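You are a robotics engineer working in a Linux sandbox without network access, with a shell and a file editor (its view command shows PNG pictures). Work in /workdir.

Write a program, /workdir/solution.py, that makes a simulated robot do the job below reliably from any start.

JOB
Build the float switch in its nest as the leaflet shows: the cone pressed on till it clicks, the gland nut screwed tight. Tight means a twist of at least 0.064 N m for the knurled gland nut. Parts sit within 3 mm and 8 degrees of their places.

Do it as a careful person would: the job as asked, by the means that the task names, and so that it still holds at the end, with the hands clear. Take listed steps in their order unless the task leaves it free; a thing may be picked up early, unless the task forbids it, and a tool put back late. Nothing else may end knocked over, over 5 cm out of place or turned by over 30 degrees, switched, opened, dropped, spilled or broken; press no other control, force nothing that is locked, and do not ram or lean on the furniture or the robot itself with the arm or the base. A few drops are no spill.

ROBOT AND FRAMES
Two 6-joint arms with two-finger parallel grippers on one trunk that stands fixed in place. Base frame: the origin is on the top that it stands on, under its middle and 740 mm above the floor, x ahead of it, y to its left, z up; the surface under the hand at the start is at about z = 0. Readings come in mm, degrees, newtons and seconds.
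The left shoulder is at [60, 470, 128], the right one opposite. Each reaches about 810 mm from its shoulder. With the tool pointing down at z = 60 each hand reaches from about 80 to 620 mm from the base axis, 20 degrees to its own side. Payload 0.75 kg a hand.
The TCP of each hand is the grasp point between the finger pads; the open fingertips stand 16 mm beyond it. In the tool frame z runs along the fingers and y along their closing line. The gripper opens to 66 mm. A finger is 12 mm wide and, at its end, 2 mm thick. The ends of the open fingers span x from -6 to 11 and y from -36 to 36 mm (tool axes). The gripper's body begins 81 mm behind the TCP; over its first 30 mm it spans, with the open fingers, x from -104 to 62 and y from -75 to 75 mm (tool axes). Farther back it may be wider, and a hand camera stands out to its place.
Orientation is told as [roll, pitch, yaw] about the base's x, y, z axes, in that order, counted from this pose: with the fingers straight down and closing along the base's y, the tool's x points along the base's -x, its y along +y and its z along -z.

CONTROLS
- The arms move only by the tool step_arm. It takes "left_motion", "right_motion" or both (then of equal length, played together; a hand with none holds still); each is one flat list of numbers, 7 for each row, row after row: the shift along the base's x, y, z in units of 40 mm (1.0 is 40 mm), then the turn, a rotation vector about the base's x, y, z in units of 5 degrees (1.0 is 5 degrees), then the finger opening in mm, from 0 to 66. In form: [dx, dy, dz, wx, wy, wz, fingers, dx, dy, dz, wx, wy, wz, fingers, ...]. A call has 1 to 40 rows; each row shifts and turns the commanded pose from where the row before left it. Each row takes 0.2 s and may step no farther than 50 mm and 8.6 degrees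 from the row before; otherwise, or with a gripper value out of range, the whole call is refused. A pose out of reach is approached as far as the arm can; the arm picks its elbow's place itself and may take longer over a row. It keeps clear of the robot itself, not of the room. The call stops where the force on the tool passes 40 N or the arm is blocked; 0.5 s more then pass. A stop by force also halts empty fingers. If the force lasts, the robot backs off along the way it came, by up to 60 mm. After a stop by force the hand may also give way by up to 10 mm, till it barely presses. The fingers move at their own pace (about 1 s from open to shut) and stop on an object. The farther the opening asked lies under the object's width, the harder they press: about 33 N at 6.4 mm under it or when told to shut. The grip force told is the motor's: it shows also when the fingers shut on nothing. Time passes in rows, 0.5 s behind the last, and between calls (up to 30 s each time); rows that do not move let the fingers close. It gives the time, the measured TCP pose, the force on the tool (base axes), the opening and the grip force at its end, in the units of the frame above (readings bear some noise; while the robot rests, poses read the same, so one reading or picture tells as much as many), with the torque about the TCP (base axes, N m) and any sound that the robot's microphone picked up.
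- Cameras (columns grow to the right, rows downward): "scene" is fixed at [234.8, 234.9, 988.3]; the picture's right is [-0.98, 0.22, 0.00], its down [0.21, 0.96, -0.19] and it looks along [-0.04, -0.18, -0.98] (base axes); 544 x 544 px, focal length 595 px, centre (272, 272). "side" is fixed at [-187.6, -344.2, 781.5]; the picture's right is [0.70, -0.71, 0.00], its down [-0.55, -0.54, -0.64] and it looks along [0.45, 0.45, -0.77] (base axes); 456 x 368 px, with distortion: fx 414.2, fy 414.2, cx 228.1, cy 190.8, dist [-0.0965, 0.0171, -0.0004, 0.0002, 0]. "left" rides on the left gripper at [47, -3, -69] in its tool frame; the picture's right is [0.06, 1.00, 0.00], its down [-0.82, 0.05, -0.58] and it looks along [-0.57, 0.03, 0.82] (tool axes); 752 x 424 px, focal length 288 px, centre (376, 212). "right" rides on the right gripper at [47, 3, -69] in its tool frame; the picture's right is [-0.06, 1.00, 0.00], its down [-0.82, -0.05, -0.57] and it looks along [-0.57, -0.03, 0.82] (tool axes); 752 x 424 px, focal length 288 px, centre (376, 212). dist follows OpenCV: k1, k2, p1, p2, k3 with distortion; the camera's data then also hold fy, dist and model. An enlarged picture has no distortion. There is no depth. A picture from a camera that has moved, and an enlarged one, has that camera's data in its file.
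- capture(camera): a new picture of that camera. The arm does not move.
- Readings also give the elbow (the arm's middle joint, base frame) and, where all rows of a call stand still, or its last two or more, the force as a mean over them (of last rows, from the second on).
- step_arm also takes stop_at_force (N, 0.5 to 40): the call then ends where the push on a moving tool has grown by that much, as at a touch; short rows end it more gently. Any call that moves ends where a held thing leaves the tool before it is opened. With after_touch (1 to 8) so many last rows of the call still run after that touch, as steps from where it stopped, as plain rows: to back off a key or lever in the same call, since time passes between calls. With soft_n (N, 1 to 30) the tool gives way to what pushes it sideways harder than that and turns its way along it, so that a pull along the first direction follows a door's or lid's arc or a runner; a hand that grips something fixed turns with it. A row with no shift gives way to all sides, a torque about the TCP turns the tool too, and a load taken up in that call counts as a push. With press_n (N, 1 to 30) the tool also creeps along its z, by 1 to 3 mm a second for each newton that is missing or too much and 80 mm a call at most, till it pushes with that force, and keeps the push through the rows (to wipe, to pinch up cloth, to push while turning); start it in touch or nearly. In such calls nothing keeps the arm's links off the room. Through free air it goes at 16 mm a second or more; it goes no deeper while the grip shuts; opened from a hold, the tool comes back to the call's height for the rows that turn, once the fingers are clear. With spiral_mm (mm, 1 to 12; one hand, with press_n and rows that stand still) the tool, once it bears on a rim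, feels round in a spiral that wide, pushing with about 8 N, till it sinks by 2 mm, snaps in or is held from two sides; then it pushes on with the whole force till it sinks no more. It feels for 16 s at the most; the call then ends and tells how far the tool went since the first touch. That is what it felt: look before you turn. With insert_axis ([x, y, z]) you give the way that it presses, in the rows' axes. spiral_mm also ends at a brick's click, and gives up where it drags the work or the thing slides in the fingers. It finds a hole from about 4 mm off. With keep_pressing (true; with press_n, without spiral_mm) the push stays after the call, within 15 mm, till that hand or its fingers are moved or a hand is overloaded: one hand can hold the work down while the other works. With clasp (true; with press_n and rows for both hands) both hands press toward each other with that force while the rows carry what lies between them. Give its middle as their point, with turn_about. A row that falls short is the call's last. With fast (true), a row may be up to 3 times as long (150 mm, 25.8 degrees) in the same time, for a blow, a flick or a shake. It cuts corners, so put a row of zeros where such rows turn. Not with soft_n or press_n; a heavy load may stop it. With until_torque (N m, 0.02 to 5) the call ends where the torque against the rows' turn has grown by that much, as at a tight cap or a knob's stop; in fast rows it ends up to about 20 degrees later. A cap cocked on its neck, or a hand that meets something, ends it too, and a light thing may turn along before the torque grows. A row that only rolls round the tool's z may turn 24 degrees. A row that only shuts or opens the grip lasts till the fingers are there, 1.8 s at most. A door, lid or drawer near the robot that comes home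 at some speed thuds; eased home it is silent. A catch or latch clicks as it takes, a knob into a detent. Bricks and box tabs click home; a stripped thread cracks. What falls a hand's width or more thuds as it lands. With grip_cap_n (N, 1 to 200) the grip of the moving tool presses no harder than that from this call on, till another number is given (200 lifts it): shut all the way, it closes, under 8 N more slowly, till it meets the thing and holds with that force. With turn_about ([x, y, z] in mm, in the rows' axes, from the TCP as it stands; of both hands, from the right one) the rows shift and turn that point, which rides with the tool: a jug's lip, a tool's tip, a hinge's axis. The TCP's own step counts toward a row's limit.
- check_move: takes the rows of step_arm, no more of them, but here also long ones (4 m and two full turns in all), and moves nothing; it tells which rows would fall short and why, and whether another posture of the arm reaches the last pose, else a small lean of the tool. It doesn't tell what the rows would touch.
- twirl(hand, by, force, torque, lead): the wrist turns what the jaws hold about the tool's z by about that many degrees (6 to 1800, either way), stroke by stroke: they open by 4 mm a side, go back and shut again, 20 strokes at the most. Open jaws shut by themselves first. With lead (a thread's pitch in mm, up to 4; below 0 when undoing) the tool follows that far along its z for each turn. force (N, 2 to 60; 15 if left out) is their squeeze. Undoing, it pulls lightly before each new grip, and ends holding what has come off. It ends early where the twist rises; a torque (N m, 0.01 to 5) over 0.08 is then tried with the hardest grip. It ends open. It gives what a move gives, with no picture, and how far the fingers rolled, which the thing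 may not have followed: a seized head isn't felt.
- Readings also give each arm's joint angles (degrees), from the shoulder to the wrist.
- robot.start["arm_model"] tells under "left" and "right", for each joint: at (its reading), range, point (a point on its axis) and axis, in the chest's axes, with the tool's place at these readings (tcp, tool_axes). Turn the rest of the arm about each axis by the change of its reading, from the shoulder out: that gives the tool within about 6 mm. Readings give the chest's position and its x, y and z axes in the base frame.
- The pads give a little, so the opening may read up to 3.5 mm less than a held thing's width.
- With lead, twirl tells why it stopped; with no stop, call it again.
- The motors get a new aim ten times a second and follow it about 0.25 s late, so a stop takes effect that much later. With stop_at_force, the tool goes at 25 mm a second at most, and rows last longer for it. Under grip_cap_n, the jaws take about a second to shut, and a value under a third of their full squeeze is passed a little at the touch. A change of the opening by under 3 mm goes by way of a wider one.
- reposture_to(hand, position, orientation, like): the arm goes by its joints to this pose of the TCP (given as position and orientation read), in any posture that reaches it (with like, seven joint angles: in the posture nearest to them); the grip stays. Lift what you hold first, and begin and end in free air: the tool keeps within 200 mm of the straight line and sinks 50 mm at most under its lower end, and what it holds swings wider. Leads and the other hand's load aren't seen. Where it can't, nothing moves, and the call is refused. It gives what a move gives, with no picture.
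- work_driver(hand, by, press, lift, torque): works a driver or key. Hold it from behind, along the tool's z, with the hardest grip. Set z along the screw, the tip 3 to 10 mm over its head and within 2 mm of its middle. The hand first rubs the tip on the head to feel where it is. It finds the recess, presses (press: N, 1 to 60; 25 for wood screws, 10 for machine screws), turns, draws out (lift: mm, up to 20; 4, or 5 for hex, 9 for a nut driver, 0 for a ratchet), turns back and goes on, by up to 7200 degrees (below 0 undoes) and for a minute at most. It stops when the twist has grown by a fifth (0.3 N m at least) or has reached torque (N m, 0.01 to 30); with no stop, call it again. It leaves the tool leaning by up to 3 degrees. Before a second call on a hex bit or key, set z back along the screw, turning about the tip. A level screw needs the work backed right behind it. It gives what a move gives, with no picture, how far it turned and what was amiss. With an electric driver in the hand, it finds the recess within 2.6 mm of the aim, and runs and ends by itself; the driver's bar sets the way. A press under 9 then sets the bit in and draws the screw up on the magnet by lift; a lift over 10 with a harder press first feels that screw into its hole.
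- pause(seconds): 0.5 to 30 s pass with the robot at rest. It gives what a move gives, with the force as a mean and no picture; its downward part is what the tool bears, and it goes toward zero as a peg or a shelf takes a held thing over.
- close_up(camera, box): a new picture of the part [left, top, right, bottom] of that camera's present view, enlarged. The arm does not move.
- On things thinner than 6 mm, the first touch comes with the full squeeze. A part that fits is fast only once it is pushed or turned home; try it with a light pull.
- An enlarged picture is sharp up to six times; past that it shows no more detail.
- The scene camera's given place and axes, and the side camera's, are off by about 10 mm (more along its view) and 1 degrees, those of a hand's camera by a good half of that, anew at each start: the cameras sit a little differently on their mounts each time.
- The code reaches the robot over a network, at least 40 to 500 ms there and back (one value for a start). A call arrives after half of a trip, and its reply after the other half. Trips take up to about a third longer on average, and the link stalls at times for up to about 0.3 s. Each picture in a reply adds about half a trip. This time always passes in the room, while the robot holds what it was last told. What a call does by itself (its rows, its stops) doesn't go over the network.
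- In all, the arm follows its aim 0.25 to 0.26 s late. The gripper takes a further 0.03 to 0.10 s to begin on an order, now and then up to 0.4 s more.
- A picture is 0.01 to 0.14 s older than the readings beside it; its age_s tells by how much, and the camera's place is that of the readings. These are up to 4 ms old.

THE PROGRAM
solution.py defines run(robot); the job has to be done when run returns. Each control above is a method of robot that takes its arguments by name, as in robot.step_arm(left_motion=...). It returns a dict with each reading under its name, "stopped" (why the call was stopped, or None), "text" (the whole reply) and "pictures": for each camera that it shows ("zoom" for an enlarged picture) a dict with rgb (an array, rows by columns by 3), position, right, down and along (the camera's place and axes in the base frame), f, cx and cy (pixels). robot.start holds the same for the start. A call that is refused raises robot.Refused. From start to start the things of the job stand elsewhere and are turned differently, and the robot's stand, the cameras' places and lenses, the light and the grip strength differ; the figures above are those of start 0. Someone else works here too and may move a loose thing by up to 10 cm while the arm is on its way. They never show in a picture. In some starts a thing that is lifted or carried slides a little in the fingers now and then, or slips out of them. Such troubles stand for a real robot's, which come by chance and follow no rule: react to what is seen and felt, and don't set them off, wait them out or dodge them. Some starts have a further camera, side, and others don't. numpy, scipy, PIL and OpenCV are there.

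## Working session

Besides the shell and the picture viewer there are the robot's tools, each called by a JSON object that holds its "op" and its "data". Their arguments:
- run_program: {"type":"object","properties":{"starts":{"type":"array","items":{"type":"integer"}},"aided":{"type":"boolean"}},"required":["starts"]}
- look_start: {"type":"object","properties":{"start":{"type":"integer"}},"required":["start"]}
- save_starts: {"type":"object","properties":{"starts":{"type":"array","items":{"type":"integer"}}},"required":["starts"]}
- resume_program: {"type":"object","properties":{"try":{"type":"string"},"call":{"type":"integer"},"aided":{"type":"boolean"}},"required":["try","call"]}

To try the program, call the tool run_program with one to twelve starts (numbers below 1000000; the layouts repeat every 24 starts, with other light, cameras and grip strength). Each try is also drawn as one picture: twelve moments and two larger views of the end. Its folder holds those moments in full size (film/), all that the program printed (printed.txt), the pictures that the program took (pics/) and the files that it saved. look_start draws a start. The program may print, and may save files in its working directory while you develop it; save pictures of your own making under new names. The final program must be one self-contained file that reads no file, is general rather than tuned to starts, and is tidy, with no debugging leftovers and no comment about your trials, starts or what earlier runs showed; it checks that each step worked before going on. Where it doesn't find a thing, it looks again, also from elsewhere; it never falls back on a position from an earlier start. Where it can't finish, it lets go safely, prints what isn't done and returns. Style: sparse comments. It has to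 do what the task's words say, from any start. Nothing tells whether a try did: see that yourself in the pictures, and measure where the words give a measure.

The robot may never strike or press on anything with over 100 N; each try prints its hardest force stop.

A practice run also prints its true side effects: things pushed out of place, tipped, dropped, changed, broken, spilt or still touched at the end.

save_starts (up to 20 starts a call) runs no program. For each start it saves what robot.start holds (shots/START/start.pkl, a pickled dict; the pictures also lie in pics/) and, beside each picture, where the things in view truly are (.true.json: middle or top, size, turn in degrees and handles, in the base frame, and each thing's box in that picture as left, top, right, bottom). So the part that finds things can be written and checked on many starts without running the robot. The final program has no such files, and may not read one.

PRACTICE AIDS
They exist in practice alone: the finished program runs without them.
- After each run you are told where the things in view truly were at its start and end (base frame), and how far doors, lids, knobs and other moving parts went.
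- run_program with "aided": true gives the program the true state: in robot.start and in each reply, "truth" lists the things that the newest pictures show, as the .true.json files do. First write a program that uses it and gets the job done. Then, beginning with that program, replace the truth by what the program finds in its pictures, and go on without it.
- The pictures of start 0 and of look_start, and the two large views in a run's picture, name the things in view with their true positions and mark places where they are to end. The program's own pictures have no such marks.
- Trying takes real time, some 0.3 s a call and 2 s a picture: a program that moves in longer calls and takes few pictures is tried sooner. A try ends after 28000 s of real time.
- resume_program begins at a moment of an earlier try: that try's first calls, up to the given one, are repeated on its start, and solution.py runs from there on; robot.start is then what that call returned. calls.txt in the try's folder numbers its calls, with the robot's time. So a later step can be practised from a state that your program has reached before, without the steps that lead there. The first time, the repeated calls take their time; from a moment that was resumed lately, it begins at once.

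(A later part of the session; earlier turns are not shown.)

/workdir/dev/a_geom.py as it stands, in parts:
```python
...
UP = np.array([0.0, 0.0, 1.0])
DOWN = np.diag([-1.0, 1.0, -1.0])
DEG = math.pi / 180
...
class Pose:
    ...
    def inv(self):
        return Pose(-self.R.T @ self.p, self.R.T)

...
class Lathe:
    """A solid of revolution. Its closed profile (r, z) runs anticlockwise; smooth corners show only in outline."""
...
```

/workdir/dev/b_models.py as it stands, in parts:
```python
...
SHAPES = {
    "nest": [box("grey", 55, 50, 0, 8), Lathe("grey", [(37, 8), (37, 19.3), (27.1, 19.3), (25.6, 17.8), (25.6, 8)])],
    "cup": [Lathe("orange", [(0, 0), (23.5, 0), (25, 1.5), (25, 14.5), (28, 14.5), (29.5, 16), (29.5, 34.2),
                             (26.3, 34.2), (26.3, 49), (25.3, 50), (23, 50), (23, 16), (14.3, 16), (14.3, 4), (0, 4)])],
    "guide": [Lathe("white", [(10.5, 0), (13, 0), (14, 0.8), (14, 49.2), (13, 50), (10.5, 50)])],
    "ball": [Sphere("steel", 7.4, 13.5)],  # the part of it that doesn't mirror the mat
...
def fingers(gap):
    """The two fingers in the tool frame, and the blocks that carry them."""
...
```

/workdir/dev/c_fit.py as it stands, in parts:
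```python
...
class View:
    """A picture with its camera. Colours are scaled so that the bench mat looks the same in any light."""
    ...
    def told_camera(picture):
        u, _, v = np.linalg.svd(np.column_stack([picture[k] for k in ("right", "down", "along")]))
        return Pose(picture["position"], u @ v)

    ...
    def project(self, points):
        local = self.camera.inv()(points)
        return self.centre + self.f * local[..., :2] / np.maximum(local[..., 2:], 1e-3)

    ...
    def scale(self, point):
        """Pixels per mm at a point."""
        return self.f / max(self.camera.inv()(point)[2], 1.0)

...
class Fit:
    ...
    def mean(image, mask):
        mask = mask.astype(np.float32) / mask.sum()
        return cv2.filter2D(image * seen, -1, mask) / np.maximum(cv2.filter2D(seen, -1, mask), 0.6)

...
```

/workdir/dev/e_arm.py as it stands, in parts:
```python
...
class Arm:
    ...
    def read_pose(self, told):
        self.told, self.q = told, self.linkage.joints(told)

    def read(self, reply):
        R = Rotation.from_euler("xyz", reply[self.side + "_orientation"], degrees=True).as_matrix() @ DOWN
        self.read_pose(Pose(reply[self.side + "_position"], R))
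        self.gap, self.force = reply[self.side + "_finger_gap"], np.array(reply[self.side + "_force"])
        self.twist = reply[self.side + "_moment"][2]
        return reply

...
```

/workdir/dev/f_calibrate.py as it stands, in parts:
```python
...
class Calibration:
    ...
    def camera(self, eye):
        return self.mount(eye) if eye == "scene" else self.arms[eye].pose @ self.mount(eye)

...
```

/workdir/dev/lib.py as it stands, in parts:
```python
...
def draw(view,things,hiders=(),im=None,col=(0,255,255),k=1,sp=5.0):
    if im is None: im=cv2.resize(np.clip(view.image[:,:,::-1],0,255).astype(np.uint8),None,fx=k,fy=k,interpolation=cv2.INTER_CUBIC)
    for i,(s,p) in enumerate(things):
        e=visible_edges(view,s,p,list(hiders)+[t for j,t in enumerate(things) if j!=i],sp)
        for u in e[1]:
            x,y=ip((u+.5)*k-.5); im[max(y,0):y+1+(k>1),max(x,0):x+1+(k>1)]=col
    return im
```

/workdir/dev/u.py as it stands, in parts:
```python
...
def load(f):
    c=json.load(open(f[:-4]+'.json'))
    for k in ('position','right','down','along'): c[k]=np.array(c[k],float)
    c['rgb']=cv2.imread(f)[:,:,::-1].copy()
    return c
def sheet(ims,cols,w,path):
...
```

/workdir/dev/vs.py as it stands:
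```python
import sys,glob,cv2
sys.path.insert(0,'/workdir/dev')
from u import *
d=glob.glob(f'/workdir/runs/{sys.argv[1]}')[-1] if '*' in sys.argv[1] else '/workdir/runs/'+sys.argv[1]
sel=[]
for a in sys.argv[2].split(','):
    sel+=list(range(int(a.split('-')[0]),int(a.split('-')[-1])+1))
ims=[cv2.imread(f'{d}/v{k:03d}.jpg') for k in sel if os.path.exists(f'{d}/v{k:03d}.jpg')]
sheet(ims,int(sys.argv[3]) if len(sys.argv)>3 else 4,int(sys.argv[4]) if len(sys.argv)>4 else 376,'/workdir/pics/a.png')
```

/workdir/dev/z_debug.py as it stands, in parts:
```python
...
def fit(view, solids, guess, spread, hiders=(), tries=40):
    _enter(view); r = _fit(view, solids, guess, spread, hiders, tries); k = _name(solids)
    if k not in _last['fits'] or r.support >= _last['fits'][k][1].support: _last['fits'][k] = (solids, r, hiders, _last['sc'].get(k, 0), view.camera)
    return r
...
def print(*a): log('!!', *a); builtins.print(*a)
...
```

View /workdir/runs/024_start23/film.png

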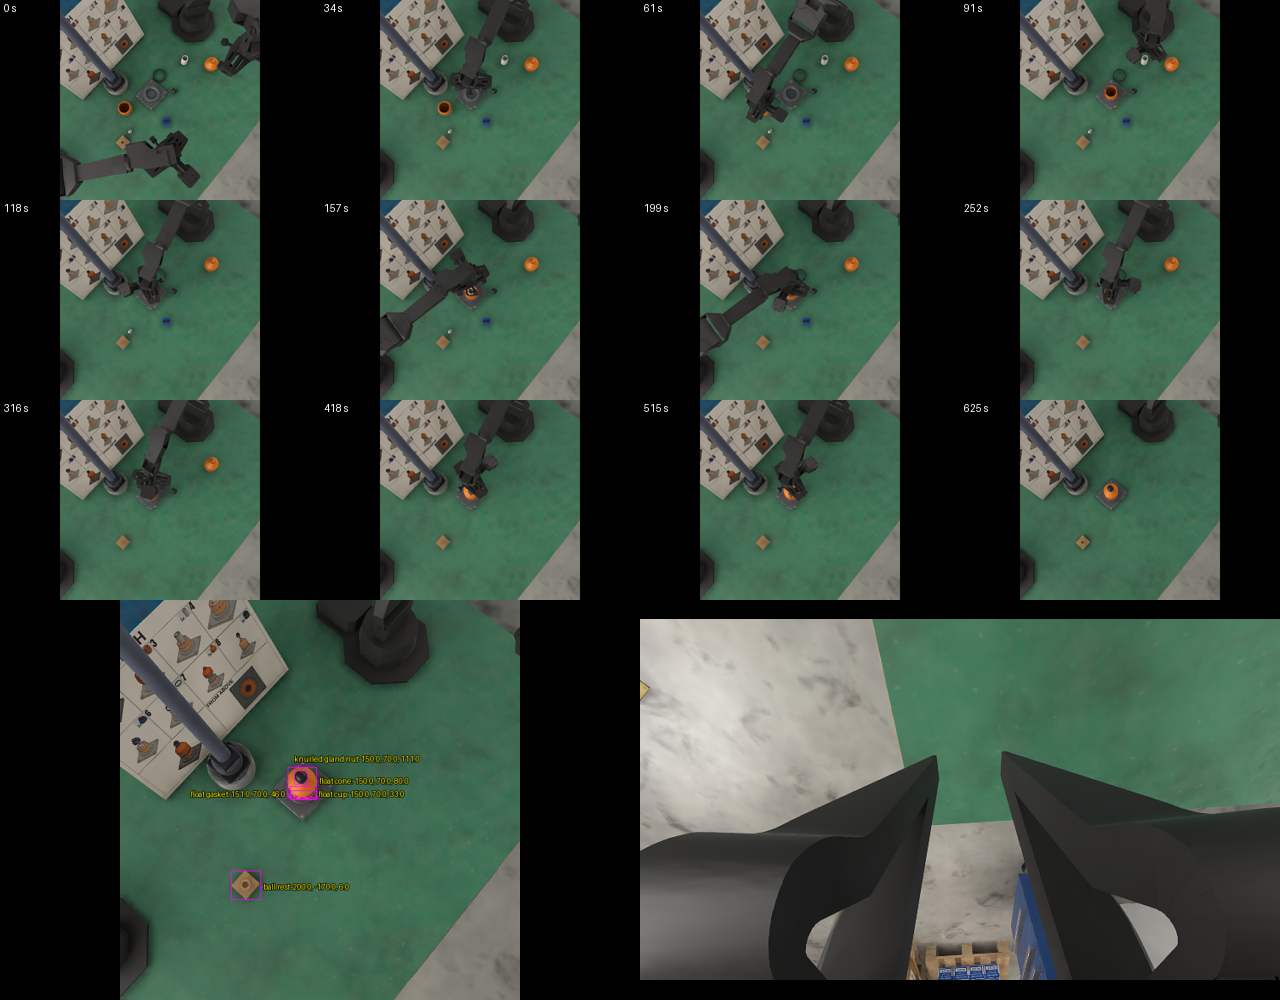

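```bash
cd /workdir && cat > dev/t18.py <<'E'
import pickle,glob,sys,numpy as np
np.set_printoptions(precision=2,suppress=True,linewidth=200)
D=np.pi/180
S=[]
for f in sys.argv[1:]: S+=pickle.load(open(f'/workdir/runs/{f}/steps.pkl','rb'))
S=[s for s in S if s[1]<=4 and np.abs(s[5]-s[2]).max()<3*D]
print(len(S))
for j in range(6):
    rows=np.array([[(s[5]-s[2])[j]/D,(s[6]-s[2])[j]/D,(s[7]-s[3])[j]/D,((s[6]+s[8])-(s[2]+s[4]))[j]/D] for s in S])
    want,got,flip,cmd=rows.T
    for name,m in (('still',abs(want)<0.02),('same',(abs(want)>=0.02)&(abs(flip)<0.05)),('flip',(abs(want)>=0.02)&(abs(flip)>=0.05))):
        if m.sum(): 
            e=(got-want)[m]*np.where(abs(want[m])<0.02,1,np.sign(want[m]))
            print(j,name,m.sum(),'mean %.3f sd %.3f'%(e.mean(),e.std()),'pct',np.percentile(e,[2,16,50,84,98]))
E
python3 dev/t18.py 023_start4 023_start23 024_start23; grep -n "" runs/024_start23/calls.txt | head -3; cat > dev/t19.py <<'E'
import pickle,glob,sys,numpy as np
np.set_printoptions(precision=2,suppress=True,linewidth=200)
D=np.pi/180
S=pickle.load(open(f'/workdir/runs/{sys.argv[1]}/steps.pkl','rb'))
for k,s in enumerate(S):
    if int(sys.argv[2])<=k<int(sys.argv[3]): print(k,s[0][0],s[1],'want',(s[5]-s[2])/D,'cmd',((s[6]+s[8])-(s[2]+s[4]))/D,'got',(s[6]-s[2])/D,'lag',s[8]/D)
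E
python3 dev/t19.py 024_start23 62 95
```

```text
141
0 still 32 mean 0.003 sd 0.075 pct [-0.15 -0.08  0.01  0.07  0.13]
0 same 36 mean -0.020 sd 0.108 pct [-0.26 -0.11 -0.02  0.09  0.16]
0 flip 73 mean 0.024 sd 0.117 pct [-0.18 -0.08  0.01  0.14  0.23]
1 still 49 mean -0.021 sd 0.104 pct [-0.25 -0.11 -0.01  0.03  0.27]
1 same 64 mean -0.013 sd 0.196 pct [-0.4  -0.24  0.    0.19  0.36]
1 flip 28 mean -0.175 sd 0.243 pct [-0.64 -0.41 -0.15  0.05  0.27]
2 still 8 mean 0.056 sd 0.205 pct [-0.22 -0.15  0.03  0.23  0.41]
2 same 65 mean 0.045 sd 0.226 pct [-0.55 -0.13  0.06  0.22  0.49]
2 flip 68 mean -0.126 sd 0.187 pct [-0.56 -0.28 -0.13  0.03  0.25]
3 still 117 mean -0.003 sd 0.137 pct [-0.27 -0.11 -0.    0.09  0.22]
3 same 18 mean -0.005 sd 0.161 pct [-0.34 -0.14 -0.    0.14  0.25]
3 flip 6 mean -0.124 sd 0.161 pct [-0.32 -0.25 -0.14 -0.04  0.16]
4 still 116 mean -0.079 sd 0.168 pct [-0.44 -0.25 -0.04  0.05  0.25]
4 same 23 mean -0.153 sd 0.265 pct [-0.56 -0.4  -0.23  0.11  0.34]
4 flip 2 mean -0.379 sd 0.130 pct [-0.5  -0.47 -0.38 -0.29 -0.25]
5 still 116 mean -0.001 sd 0.212 pct [-0.4  -0.14 -0.    0.15  0.45]
5 same 14 mean -0.069 sd 0.237 pct [-0.51 -0.23 -0.11  0.16  0.34]
5 flip 11 mean -0.156 sd 0.161 pct [-0.48 -0.27 -0.14 -0.03  0.08]
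1:1 0.3 s close_up
2:2 4.7 s step_arm
3:3 9.4 s step_arm
62 l 4 want [ 3.02  3.43 -0.97 -0.15  3.94 -1.04] cmd [ 3.26  3.41 -0.97 -0.27  3.94 -1.16] got [ 3.05  3.34 -1.16 -0.24  4.17 -1.05] lag [ 0.33  1.28 -0.99 -0.48 -0.25 -0.07]
63 l 23 want [ -5.23  10.15  27.07   0.18 -17.01  94.91] cmd [ -5.47   8.65  27.67   0.18 -17.17  95.03] got [ -5.08  10.77  26.74  -0.21 -16.73  95.2 ] lag [-0.12 -0.91 -0.14 -0.01 -0.62 -0.2 ]
64 l 6 want [-0.11 -6.32  4.07  0.39 -9.86 -0.21] cmd [-0.11 -6.32  4.07  0.51 -9.86 -0.33] got [ 0.07 -6.03  4.15  0.06 -9.89  0.19] lag [-0.26 -1.13 -0.17  0.45 -0.72 -0.65]
65 l 1 want [-0.02 -0.27 -0.06  0.    0.    0.  ] cmd [-0.02 -0.27 -0.66 -0.    0.   -0.  ] got [-0.08 -0.38  0.08  0.34 -0.17 -0.42] lag [-0.19 -1.03 -0.91  0.11 -0.55 -0.23]
66 l 1 want [-0.07 -0.35 -0.17  0.    0.    0.  ] cmd [-0.07 -0.35 -0.17  0.   -0.   -0.  ] got [-0.07 -0.2   0.01  0.08 -0.23 -0.09] lag [-0.24 -1.07 -0.97  0.14 -0.44 -0.22]
67 l 2 want [-0.06 -1.18  0.66  0.03 -1.97  0.04] cmd [-0.06 -1.18  1.26  0.03 -1.97  0.04] got [-0.2  -1.17  0.61  0.05 -1.68 -0.  ] lag [-0.1  -1.08 -0.32  0.12 -0.73 -0.18]
68 l 1 want [ 0.14 -0.36 -0.19  0.    0.    0.  ] cmd [ 0.38 -0.37 -0.79  0.    0.   -0.  ] got [ 0.46 -0.46  0.03 -0.09 -0.22  0.51] lag [-0.17 -0.99 -1.14  0.22 -0.51 -0.69]
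69 l 1 want [-0.27  0.   -0.14  0.    0.    0.  ] cmd [-0.51 -0.   -0.14 -0.    0.   -0.  ] got [-0.39 -0.04 -0.16  0.03  0.03 -0.21] lag [-0.3  -0.95 -1.12  0.19 -0.54 -0.49]
70 l 4 want [ 0.    3.26 -1.71  0.01  4.97 -0.01] cmd [ 0.    4.6  -1.71  0.01  5.13 -0.01] got [-0.04  2.87 -1.91 -0.13  5.3   0.25] lag [-0.14  0.85 -0.88  0.42 -0.58 -0.59]
71 l 13 want [  2.4   -8.76 -29.4    0.18  20.11   3.12] cmd [  2.64 -10.3  -29.4    0.18  20.11   3.12] got [  2.54  -8.8  -29.04   0.41  19.9    3.17] lag [-0.05 -0.65 -1.23  0.19 -0.37 -0.65]
72 l 1 want [-0.31  0.   -0.28  0.    0.    0.  ] cmd [-0.55  0.   -0.28 -0.   -0.   -0.  ] got [-0.34 -0.19 -0.5  -0.03 -0.11 -0.25] lag [-0.23 -0.36 -0.89  0.23 -0.41 -0.3 ]
73 l 1 want [0.05 0.   0.31 0.   0.   0.  ] cmd [ 0.29  0.    0.91 -0.    0.   -0.  ] got [ 0.09  0.02  0.25 -0.05 -0.04  0.2 ] lag [-0.04 -0.38 -0.23  0.27 -0.37 -0.5 ]
74 l 4 want [-0.03 -2.4   4.61  0.01 -7.28 -0.12] cmd [-0.03 -2.39  4.61  0.01 -7.44 -0.12] got [ 0.12 -2.22  4.41  0.   -6.97 -0.03] lag [-0.19 -0.55 -0.02  0.29 -0.84 -0.59]
75 l 1 want [-0.15 -0.31 -0.01  0.    0.    0.  ] cmd [-0.39 -0.32 -0.01 -0.   -0.   -0.  ] got [-0.27 -0.4   0.15  0.05 -0.23 -0.11] lag [-0.3  -0.47 -0.18  0.24 -0.61 -0.48]
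76 l 1 want [-0.04  0.98  1.24  0.3  -1.83 -0.27] cmd [-0.04  2.7   1.24  0.3  -1.83 -0.27] got [-0.14  0.97  1.3   0.55 -1.96 -0.44] lag [-0.17  1.32 -0.18  0.01 -0.57 -0.26]
77 l 4 want [-0.01 -0.71 -0.08  0.    0.    0.  ] cmd [-0.01 -2.42 -0.68  0.    0.   -0.  ] got [ 0.02 -0.26  0.11 -0.2  -0.41 -0.  ] lag [-0.2  -0.84 -0.98  0.22 -0.16 -0.26]
78 l 8 want [ 0.09 -1.43  1.59 -0.03 -2.9   0.14] cmd [ 0.09 -1.42  2.19 -0.03 -2.9   0.14] got [ 0.15 -0.42  1.08  0.   -2.36  0.53] lag [-0.26 -1.84  0.12  0.18 -0.69 -0.64]
79 l 4 want [ -2.57   9.    11.86   7.05 -16.08  -9.23] cmd [ -2.57   9.75  12.16   7.05 -16.08  -9.23] got [ -2.43   7.71  11.94   6.27 -15.64  -8.6 ] lag [-0.41  1.08 -0.01  0.97 -1.02 -1.25]
80 l 5 want [-0.67  6.27 -0.89  2.36  1.99 -1.92] cmd [-0.67  6.25 -1.49  2.36  2.15 -1.92] got [-0.62  6.61 -0.14  2.47  1.03 -1.95] lag [-0.39  0.74 -1.36  0.78  0.06 -1.13]
81 l 5 want [-0.05 -4.04  3.41  1.29 -6.78 -1.91] cmd [-0.05 -5.49  4.01  1.29 -6.94 -1.91] got [-0.14 -3.86  3.06  1.58 -6.69 -2.25] lag [-0.31 -0.88 -0.41  0.49 -0.2  -0.79]
82 l 1 want [-0.02 -0.19  0.33  0.    0.    0.  ] cmd [-0.02 -0.19  0.33  0.    0.   -0.  ] got [ 0.02 -0.17  0.4   0.01 -0.03 -0.14] lag [-0.34 -0.91 -0.47  0.48 -0.17 -0.65]
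83 l 1 want [-0.07  0.   -0.1   0.    0.    0.  ] cmd [-0.07 -0.   -0.7   0.    0.   -0.  ] got [-0.1  -0.14  0.08 -0.26 -0.    0.35] lag [-0.29 -0.68 -1.15  0.79 -0.29 -1.04]
84 l 1 want [ 0.12  0.   -0.23  0.    0.    0.  ] cmd [ 0.36 -0.   -0.23  0.    0.   -0.  ] got [ 0.11 -0.1  -0.57  0.19  0.34 -0.17] lag [-0.05 -0.58 -0.81  0.6  -0.63 -0.87]
85 l 1 want [-0.08  0.    0.16  0.    0.    0.  ] cmd [-0.32 -0.    0.76  0.    0.   -0.  ] got [-0.02  0.02  0.31  0.14 -0.48 -0.28] lag [-0.35 -0.6  -0.36  0.46 -0.15 -0.59]
86 l 1 want [-0.07  0.    0.13  0.    0.    0.  ] cmd [-0.07  0.    0.13  0.    0.   -0.  ] got [-0.02 -0.03  0.07 -0.25  0.03  0.46] lag [-0.4  -0.58 -0.29  0.71 -0.19 -1.05]
87 l 3 want [ 0.02 -0.47 -0.05  0.    0.    0.  ] cmd [ 0.02 -0.47 -0.05 -0.    0.   -0.  ] got [-0.01 -0.23  0.03  0.02  0.06 -0.06] lag [-0.36 -0.82 -0.38  0.69 -0.25 -1.  ]
88 l 7 want [ 0.12 -1.8   1.31  0.49 -3.22 -0.7 ] cmd [ 0.12 -1.79  1.31  0.49 -3.22 -0.7 ] got [-0.04 -1.58  1.2   0.97 -2.89 -1.32] lag [-0.2  -1.04 -0.27  0.21 -0.57 -0.37]
89 l 5 want [ 0.    2.73 -2.16 -1.15  4.8   1.48] cmd [ 0.    4.18 -2.76 -1.27  4.96  1.6 ] got [ 0.03  2.49 -2.03 -2.05  4.53  2.32] lag [-0.21  0.94 -1.14  0.91 -0.02 -1.23]
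90 l 15 want [  4.45 -11.32 -26.91  -9.63  33.34  11.32] cmd [  4.69 -12.95 -26.91  -9.63  33.34  11.32] got [  4.57 -11.38 -26.8   -8.96  33.22  10.58] lag [-0.08 -0.63 -1.25  0.24  0.1  -0.49]
91 l 20 want [ 47.5   35.57  45.5   -0.58 -10.09 -21.66] cmd [ 47.5   36.97  46.1   -0.58 -10.25 -21.78] got [ 47.85  36.11  44.57  -0.24  -9.31 -21.37] lag [-0.42  0.33  0.43 -0.02 -1.   -0.91]
92 l 3 want [-0.84 -2.14  3.8  -0.33 -5.35 -0.63] cmd [-1.08 -3.12  3.8  -0.33 -5.35 -0.63] got [-0.92 -1.43  4.12 -0.26 -5.4  -1.08] lag [-0.6  -1.21  0.16 -0.11 -0.98 -0.39]
93 l 1 want [ 0.03 -0.68 -0.29  0.    0.    0.  ] cmd [ 0.27 -0.68 -0.89  0.    0.   -0.  ] got [ 0.08 -0.98 -0.14  0.01  0.01  0.15] lag [-0.42 -0.91 -0.6  -0.13 -0.99 -0.54]
94 l 1 want [-0.07  0.   -0.19  0.    0.    0.  ] cmd [-0.31  0.   -0.19  0.   -0.   -0.  ] got [ 0.03  0.09 -0.03 -0.26 -0.07  0.44] lag [-0.75 -0.93 -0.74  0.16 -0.88 -0.92]
```

```bash
cd /workdir && python3 dev/vs.py 024_start23 64,65,66,68,70,73 2 1000
```

```text
(no output)
```

View /workdir/pics/a.png

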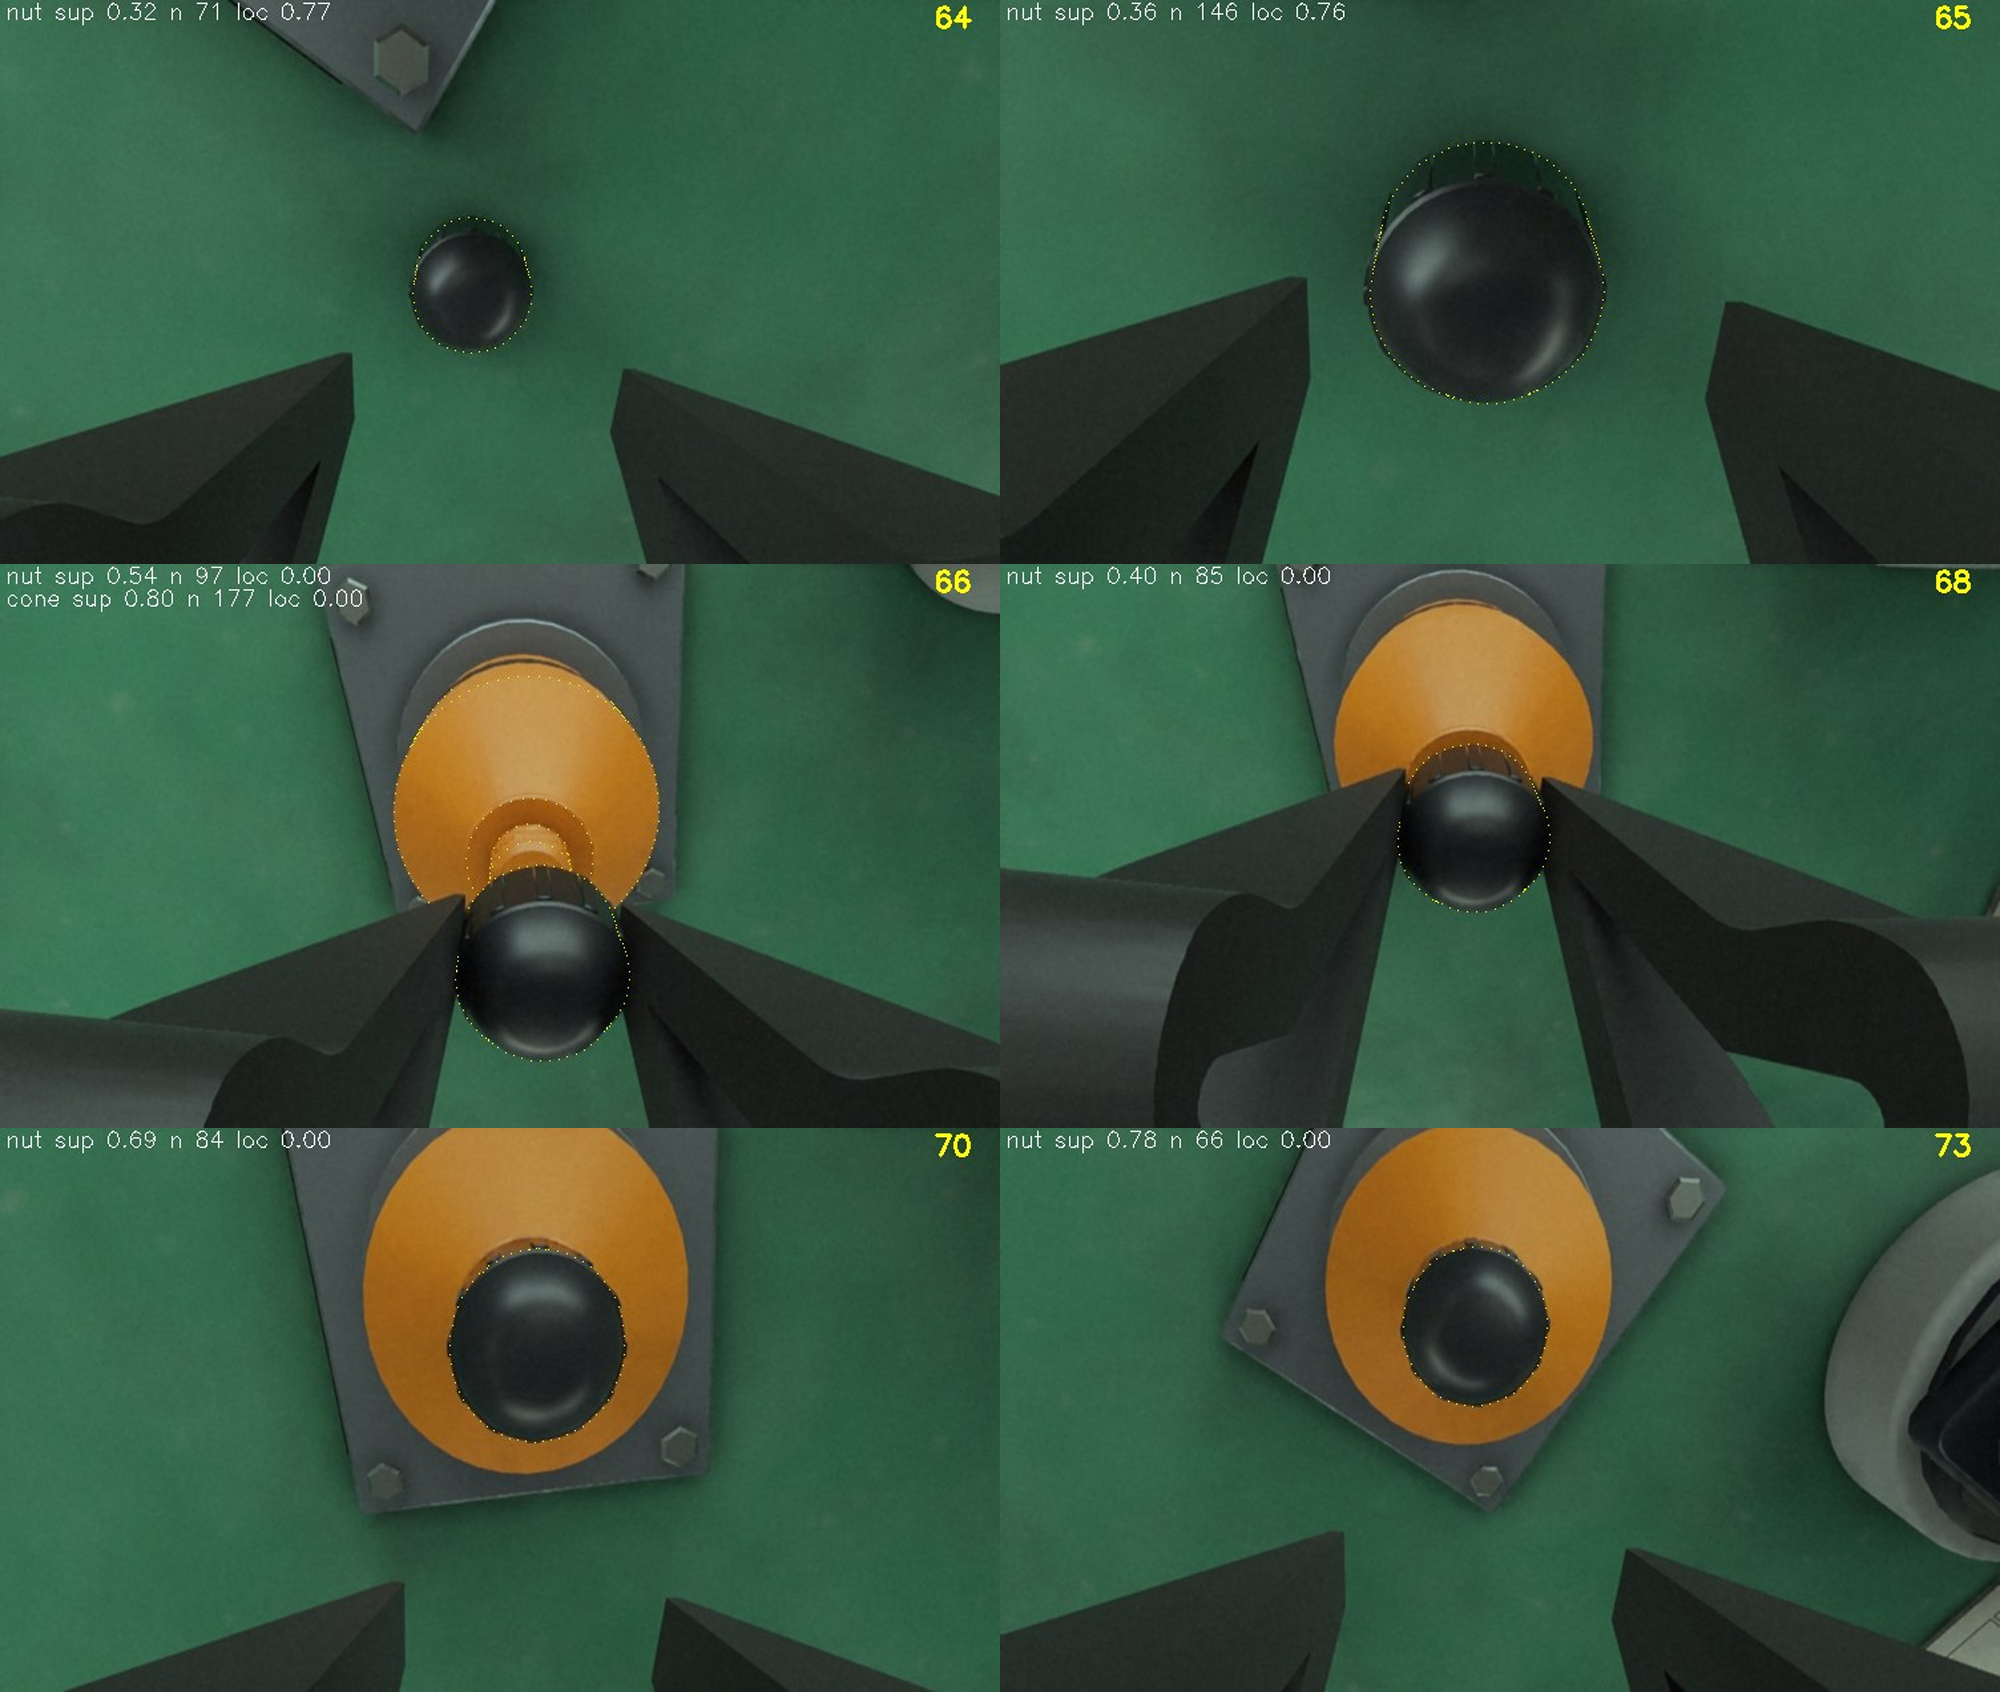

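```bash
cd /workdir && python3 dev/vs.py 024_start23 35,36,47,48,51,39 2 900; ls runs/024_start23/pics | tr '\n' ' '; cat dev/lib.py dev/u.py
```

```text
060_zoom.json 060_zoom.png 063_zoom.json 063_zoom.png 066_zoom.json 066_zoom.png 075_zoom.json 075_zoom.png 081_zoom.json 081_zoom.png 089_zoom.json 089_zoom.png 094_zoom.json 094_zoom.png 098_zoom.json 098_zoom.png 099_right.json 099_right.png 101_zoom.json 101_zoom.png 104_zoom.json 104_zoom.png 107_zoom.json 107_zoom.png 110_zoom.json 110_zoom.png 121_zoom.json 121_zoom.png 124_zoom.json 124_zoom.png 134_zoom.json 134_zoom.png 138_zoom.json 138_zoom.png 141_zoom.json 141_zoom.png 153_zoom.json 153_zoom.png 158_zoom.json 158_zoom.png 162_left.json 162_left.png 167_zoom.json 167_zoom.png 169_zoom.json 169_zoom.png 173_zoom.json 173_zoom.png 182_zoom.json 182_zoom.png 187_zoom.json 187_zoom.png 195_left.json 195_left.png 197_zoom.json 197_zoom.png 201_zoom.json 201_zoom.png 209_zoom.json 209_zoom.png 213_zoom.json 213_zoom.png 216_zoom.json 216_zoom.png 219_zoom.json 219_zoom.png 228_zoom.json 228_zoom.png 232_zoom.json 232_zoom.png 243_zoom.json 243_zoom.png 247_zoom.json 247_zoom.png 249_zoom.json 249_zoom.png 251_zoom.json 251_zoom.png 265_zoom.json 265_zoom.png 270_zoom.json 270_zoom.png 278_zoom.json 278_zoom.png 282_zoom.json 282_zoom.png 285_zoom.json 285_zoom.png 389_zoom.json 389_zoom.png import glob,sys
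sys.path.insert(0,'/workdir/dev')
from u import *
for f in sorted(glob.glob('/workdir/dev/[a-h]_*.py')): exec(compile(open(f).read(),f,'exec'))
np.set_printoptions(precision=2,suppress=True,linewidth=200)
def draw(view,things,hiders=(),im=None,col=(0,255,255),k=1,sp=5.0):
    if im is None: im=cv2.resize(np.clip(view.image[:,:,::-1],0,255).astype(np.uint8),None,fx=k,fy=k,interpolation=cv2.INTER_CUBIC)
    for i,(s,p) in enumerate(things):
        e=visible_edges(view,s,p,list(hiders)+[t for j,t in enumerate(things) if j!=i],sp)
        for u in e[1]:
            x,y=ip((u+.5)*k-.5); im[max(y,0):y+1+(k>1),max(x,0):x+1+(k>1)]=col
    return im
import cv2,pickle,numpy as np,json,glob,os
def proj(c,P):
    d=np.array(P,float)-c['position']; z=d@np.array(c['along']); x=d@np.array(c['right'])/z; y=d@np.array(c['down'])/z
    if 'dist' in c:
        k=c['dist']; r2=x*x+y*y; s=1+k[0]*r2+k[1]*r2*r2; x,y=x*s,y*s
    return np.stack([c['cx']+c['f']*x,c['cy']+c['f']*y],-1)
def ip(p): return tuple(int(round(v)) for v in p)
def start(i): return pickle.load(open(f'/workdir/shots/{i}/start.pkl','rb'))
def truth(i):
    T={}
    for f in glob.glob(f'/workdir/shots/{i}/pics/*.true.json'):
        for t in json.load(open(f))['things']: T[t['name']]=t
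    return T
def load(f):
    c=json.load(open(f[:-4]+'.json'))
    for k in ('position','right','down','along'): c[k]=np.array(c[k],float)
    c['rgb']=cv2.imread(f)[:,:,::-1].copy()
    return c
def sheet(ims,cols,w,path):
    ims=[cv2.resize(i,(w,int(round(i.shape[0]*w/i.shape[1]))),interpolation=cv2.INTER_AREA if i.shape[1]>w else cv2.INTER_CUBIC) for i in ims]
    rows=[]
    for k in range(0,len(ims),cols):
        r=ims[k:k+cols]; h=max(i.shape[0] for i in r)
        r=[np.pad(i,((0,h-i.shape[0]),(0,0),(0,0))) for i in r]
        r+= [np.zeros((h,w,3),np.uint8)]*(cols-len(r))
        rows.append(np.hstack(r))
    cv2.imwrite(path,np.vstack(rows))
def last(n=0): return sorted(glob.glob('/workdir/runs/*'))[-1-n]
```

View /workdir/pics/a.png

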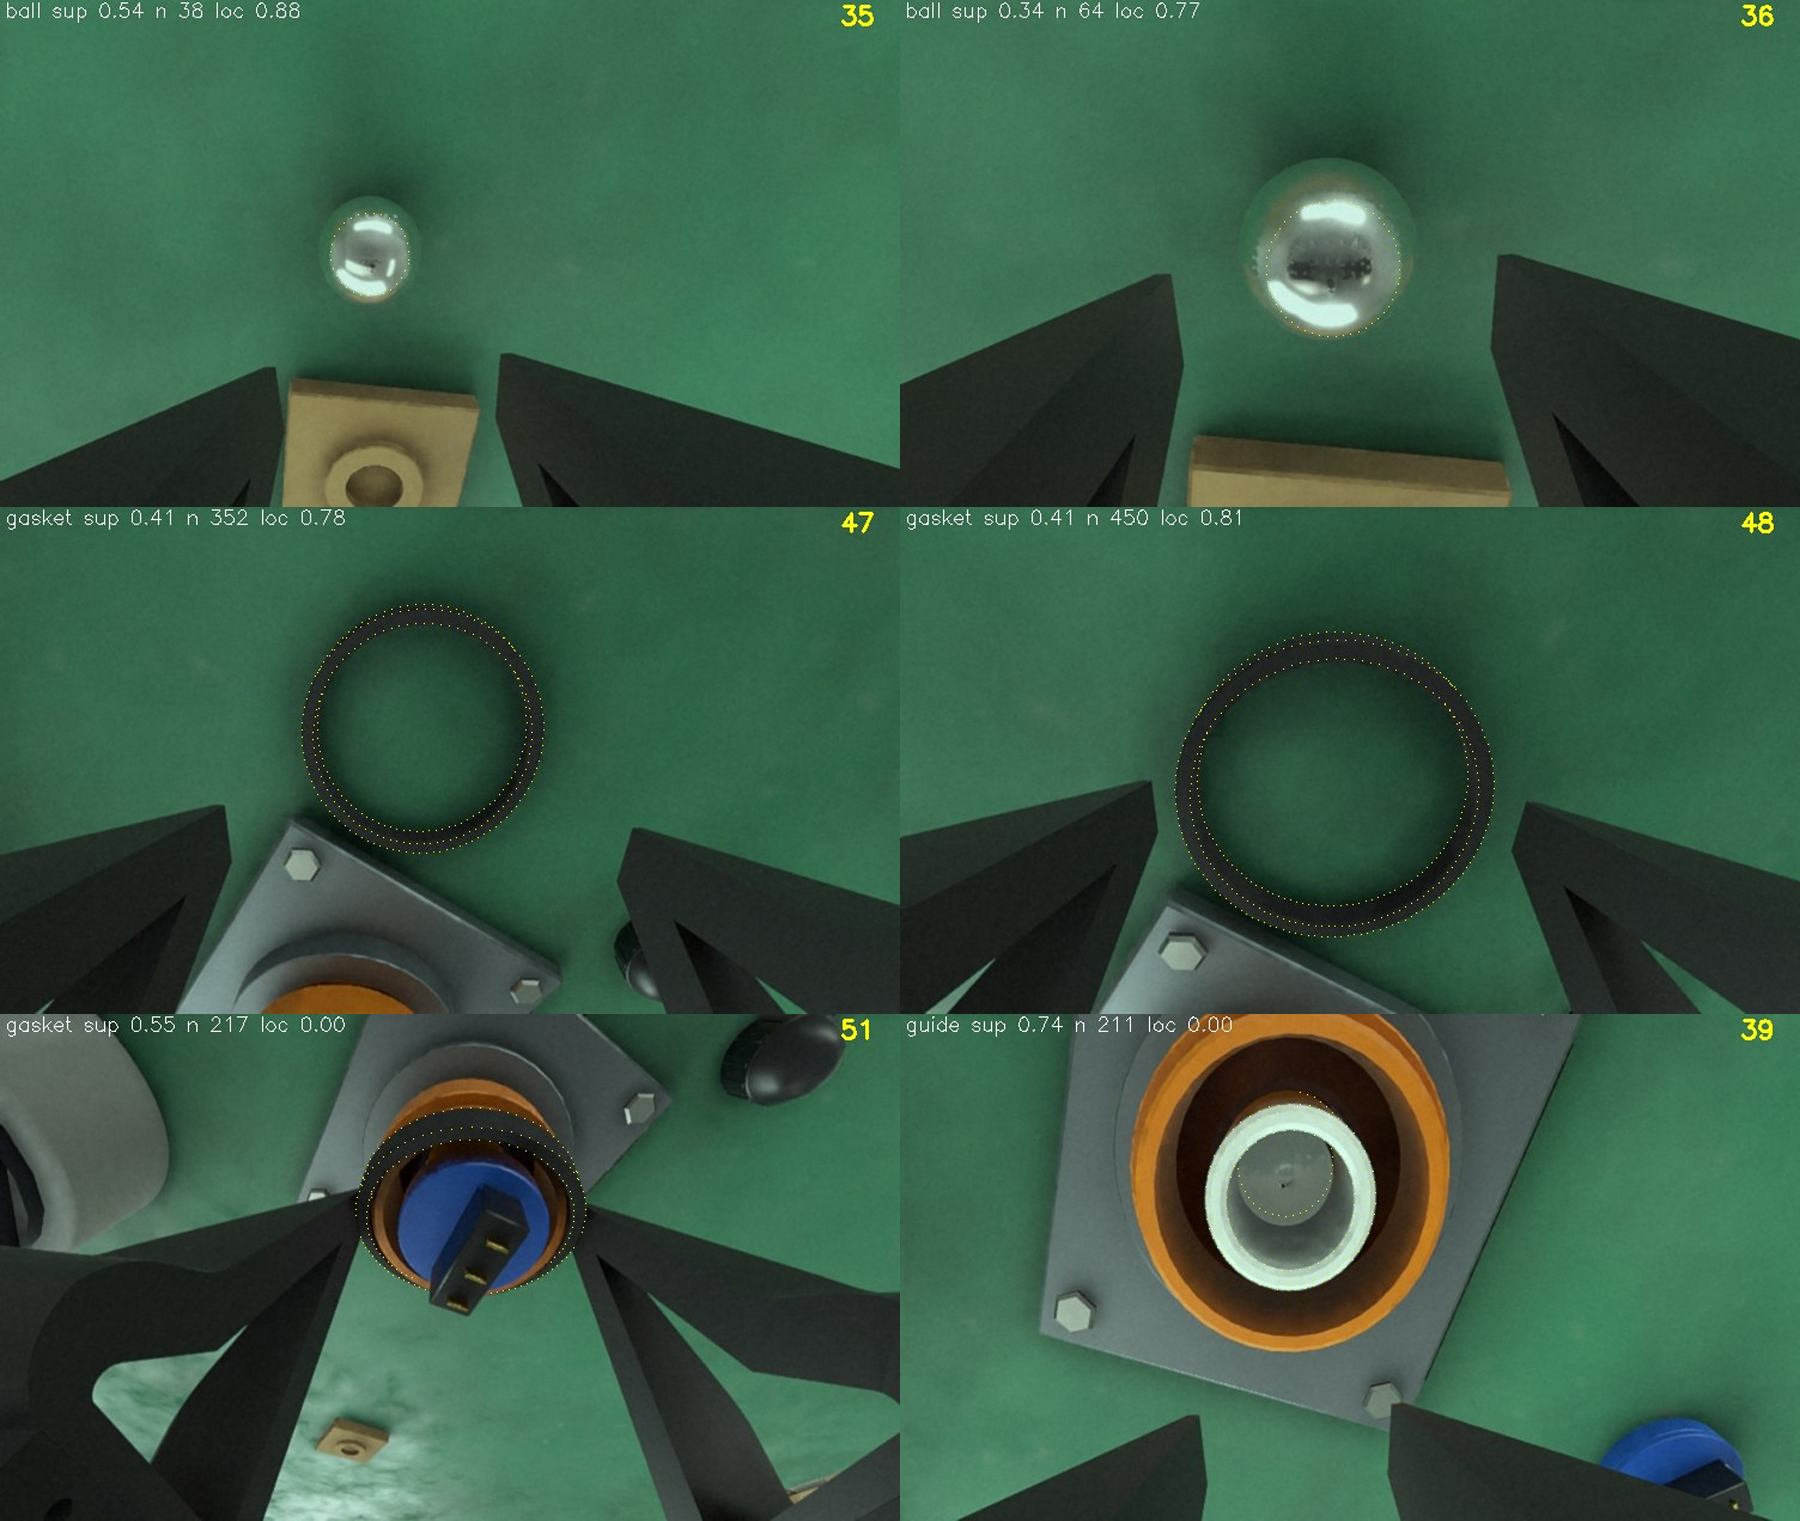

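```bash
cd /workdir && cat >> dev/lib.py <<'E'
import types
_mod=sys.modules['sol']=types.ModuleType('sol')
for _k,_v in list(globals().items()):
    if isinstance(_v,type): setattr(_mod,_k,_v)
class _Robot: pass
_mod._Robot=_Robot
def state(run,n): return pickle.load(open(f'/workdir/runs/{run}/state_{n}.pkl','rb'))[0]
def view_at(bench,eye,path):
    pic=load(path)
    if eye in bench.arms: bench.arms[eye].read_pose(View.told_camera(pic)@bench.calibration.told[eye].inv())
    return View(pic,bench.calibration.camera(eye),bench.gains.get(eye))
E
cat > dev/t20.py <<'E'
exec(open('/workdir/dev/lib.py').read())
job=state('024_start23',243); b=job.bench; P='/workdir/runs/024_start23/pics/'
cases=[('249_zoom',(214.8,148.9,0),38),('251_zoom',(214.4,148.9,0),38),('265_zoom',None,23.5),('270_zoom',None,23.5),('278_zoom',None,23.5),('282_zoom',(146.9,69.2,109.3),29),('389_zoom',(147.3,69.7,100),34)]
V=[]
for f,p,gap in cases:
    v=view_at(b,'left',P+f+'.png'); arm=b.arms['left']
    pose=Pose(p) if p else arm.pose@Pose((-0.25,0,18.6),DOWN)
    if not p: pose=Pose(pose.p,arm.pose.R@DOWN)
    V.append((v,pose,[(fingers(gap),arm.pose)]))
def shape(r,h,top,rr,a):
    prof=[(8,0),(r,0),(r,h)]+[(rr*math.cos(t),h+(top-h)*math.sin(t)) for t in (0.5,0.9,1.25)]+[(0,top),(0,12),(8,12)]
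    return [Lathe('black',prof,smooth=(3,4,5))]
def score(s,show=False):
    out=[fit(v,s,p,[1.5,1.5,0.5,0.003,0.003,0.01],h,30) for v,p,h in V]
    if show:
        for f in out: print('%.2f'%f.support,f.count,f.pose.p)
    return np.mean([f.support for f in out]),out
print(score(SHAPES['nut'],True)[0])
best=[12.2,14.2,22,12,0]
for it in range(2):
    for k,vals in enumerate([np.arange(11.6,12.9,.2),np.arange(12,18,.5),np.arange(20,23.5,.5),np.arange(10.5,12.6,.5)]):
        sc=[score(shape(*best[:k],x,*best[k+1:]))[0] for x in vals]; best[k]=vals[np.argmax(sc)]; print(k,np.array(sc),best)
s=shape(*best); _,out=score(s,True)
for v,p,h in V:
    f=fit(v,s,p,[3,3,6,.08,.08,.1],h,60); print('free %.2f'%f.support,f.pose.p,f.pose.R[:2,2]/DEG)
ims=[]
for (v,p,h),f in zip(V,out):
    im=draw(v,[(s,f.pose)],h,k=2); c=(v.project(f.pose(UP*10))*2).astype(int); w=int(22*v.scale(f.pose.p)*2); ims.append(im[max(c[1]-w,0):c[1]+w,c[0]-w:c[0]+w])
sheet(ims,4,450,'/workdir/pics/a.png')
E
python3 dev/t20.py
```

```text
0.32 71 [214.63 149.     0.1 ]
0.36 149 [214.45 148.93   0.32]
0.53 95 [147.11  70.15 130.57]
0.43 93 [147.73  69.85 112.44]
0.33 81 [146.67  68.79 108.89]
0.56 77 [146.83  68.79 109.47]
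0.63 65 [147.12  69.72 100.03]
0.450568567009324
0 [0.32 0.35 0.4  0.44 0.46 0.43 0.37] [np.float64(12.399999999999997), 14.2, 22, 12, 0]
1 [0.44 0.46 0.47 0.47 0.47 0.46 0.45 0.43 0.4  0.38 0.34 0.33] [np.float64(12.399999999999997), np.float64(13.5), 22, 12, 0]
2 [0.47 0.48 0.49 0.48 0.47 0.46 0.45] [np.float64(12.399999999999997), np.float64(13.5), np.float64(21.0), 12, 0]
3 [0.46 0.46 0.46 0.49 0.46] [np.float64(12.399999999999997), np.float64(13.5), np.float64(21.0), np.float64(12.0), 0]
0 [0.3  0.33 0.38 0.44 0.49 0.47 0.4 ] [np.float64(12.399999999999997), np.float64(13.5), np.float64(21.0), np.float64(12.0), 0]
1 [0.45 0.47 0.48 0.49 0.47 0.46 0.44 0.42 0.39 0.37 0.34 0.33] [np.float64(12.399999999999997), np.float64(13.5), np.float64(21.0), np.float64(12.0), 0]
2 [0.47 0.48 0.49 0.48 0.47 0.46 0.45] [np.float64(12.399999999999997), np.float64(13.5), np.float64(21.0), np.float64(12.0), 0]
3 [0.46 0.46 0.46 0.49 0.46] [np.float64(12.399999999999997), np.float64(13.5), np.float64(21.0), np.float64(12.0), 0]
0.35 94 [214.92 149.12   0.03]
0.39 189 [214.94 149.29  -0.31]
0.53 123 [147.05  70.21 130.95]
0.45 123 [147.63  69.81 112.99]
0.39 108 [146.81  69.14 109.16]
0.62 102 [146.87  68.73 109.44]
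0.67 87 [147.26  69.68 100.07]
free 0.36 [214.72 149.03   0.3 ] [0.95 0.1 ]
free 0.40 [215.45 150.1   -1.59] [ 0.44 -2.41]
free 0.54 [146.93  70.16 131.33] [ 0.68 -1.59]
free 0.46 [147.5   69.83 113.32] [1.29 0.09]
free 0.38 [146.69  69.31 109.4 ] [1.48 2.31]
free 0.68 [146.63  69.64 109.16] [ 0.9  -4.09]
free 0.77 [146.68  70.57  99.6 ] [ 2.38 -3.92]
```

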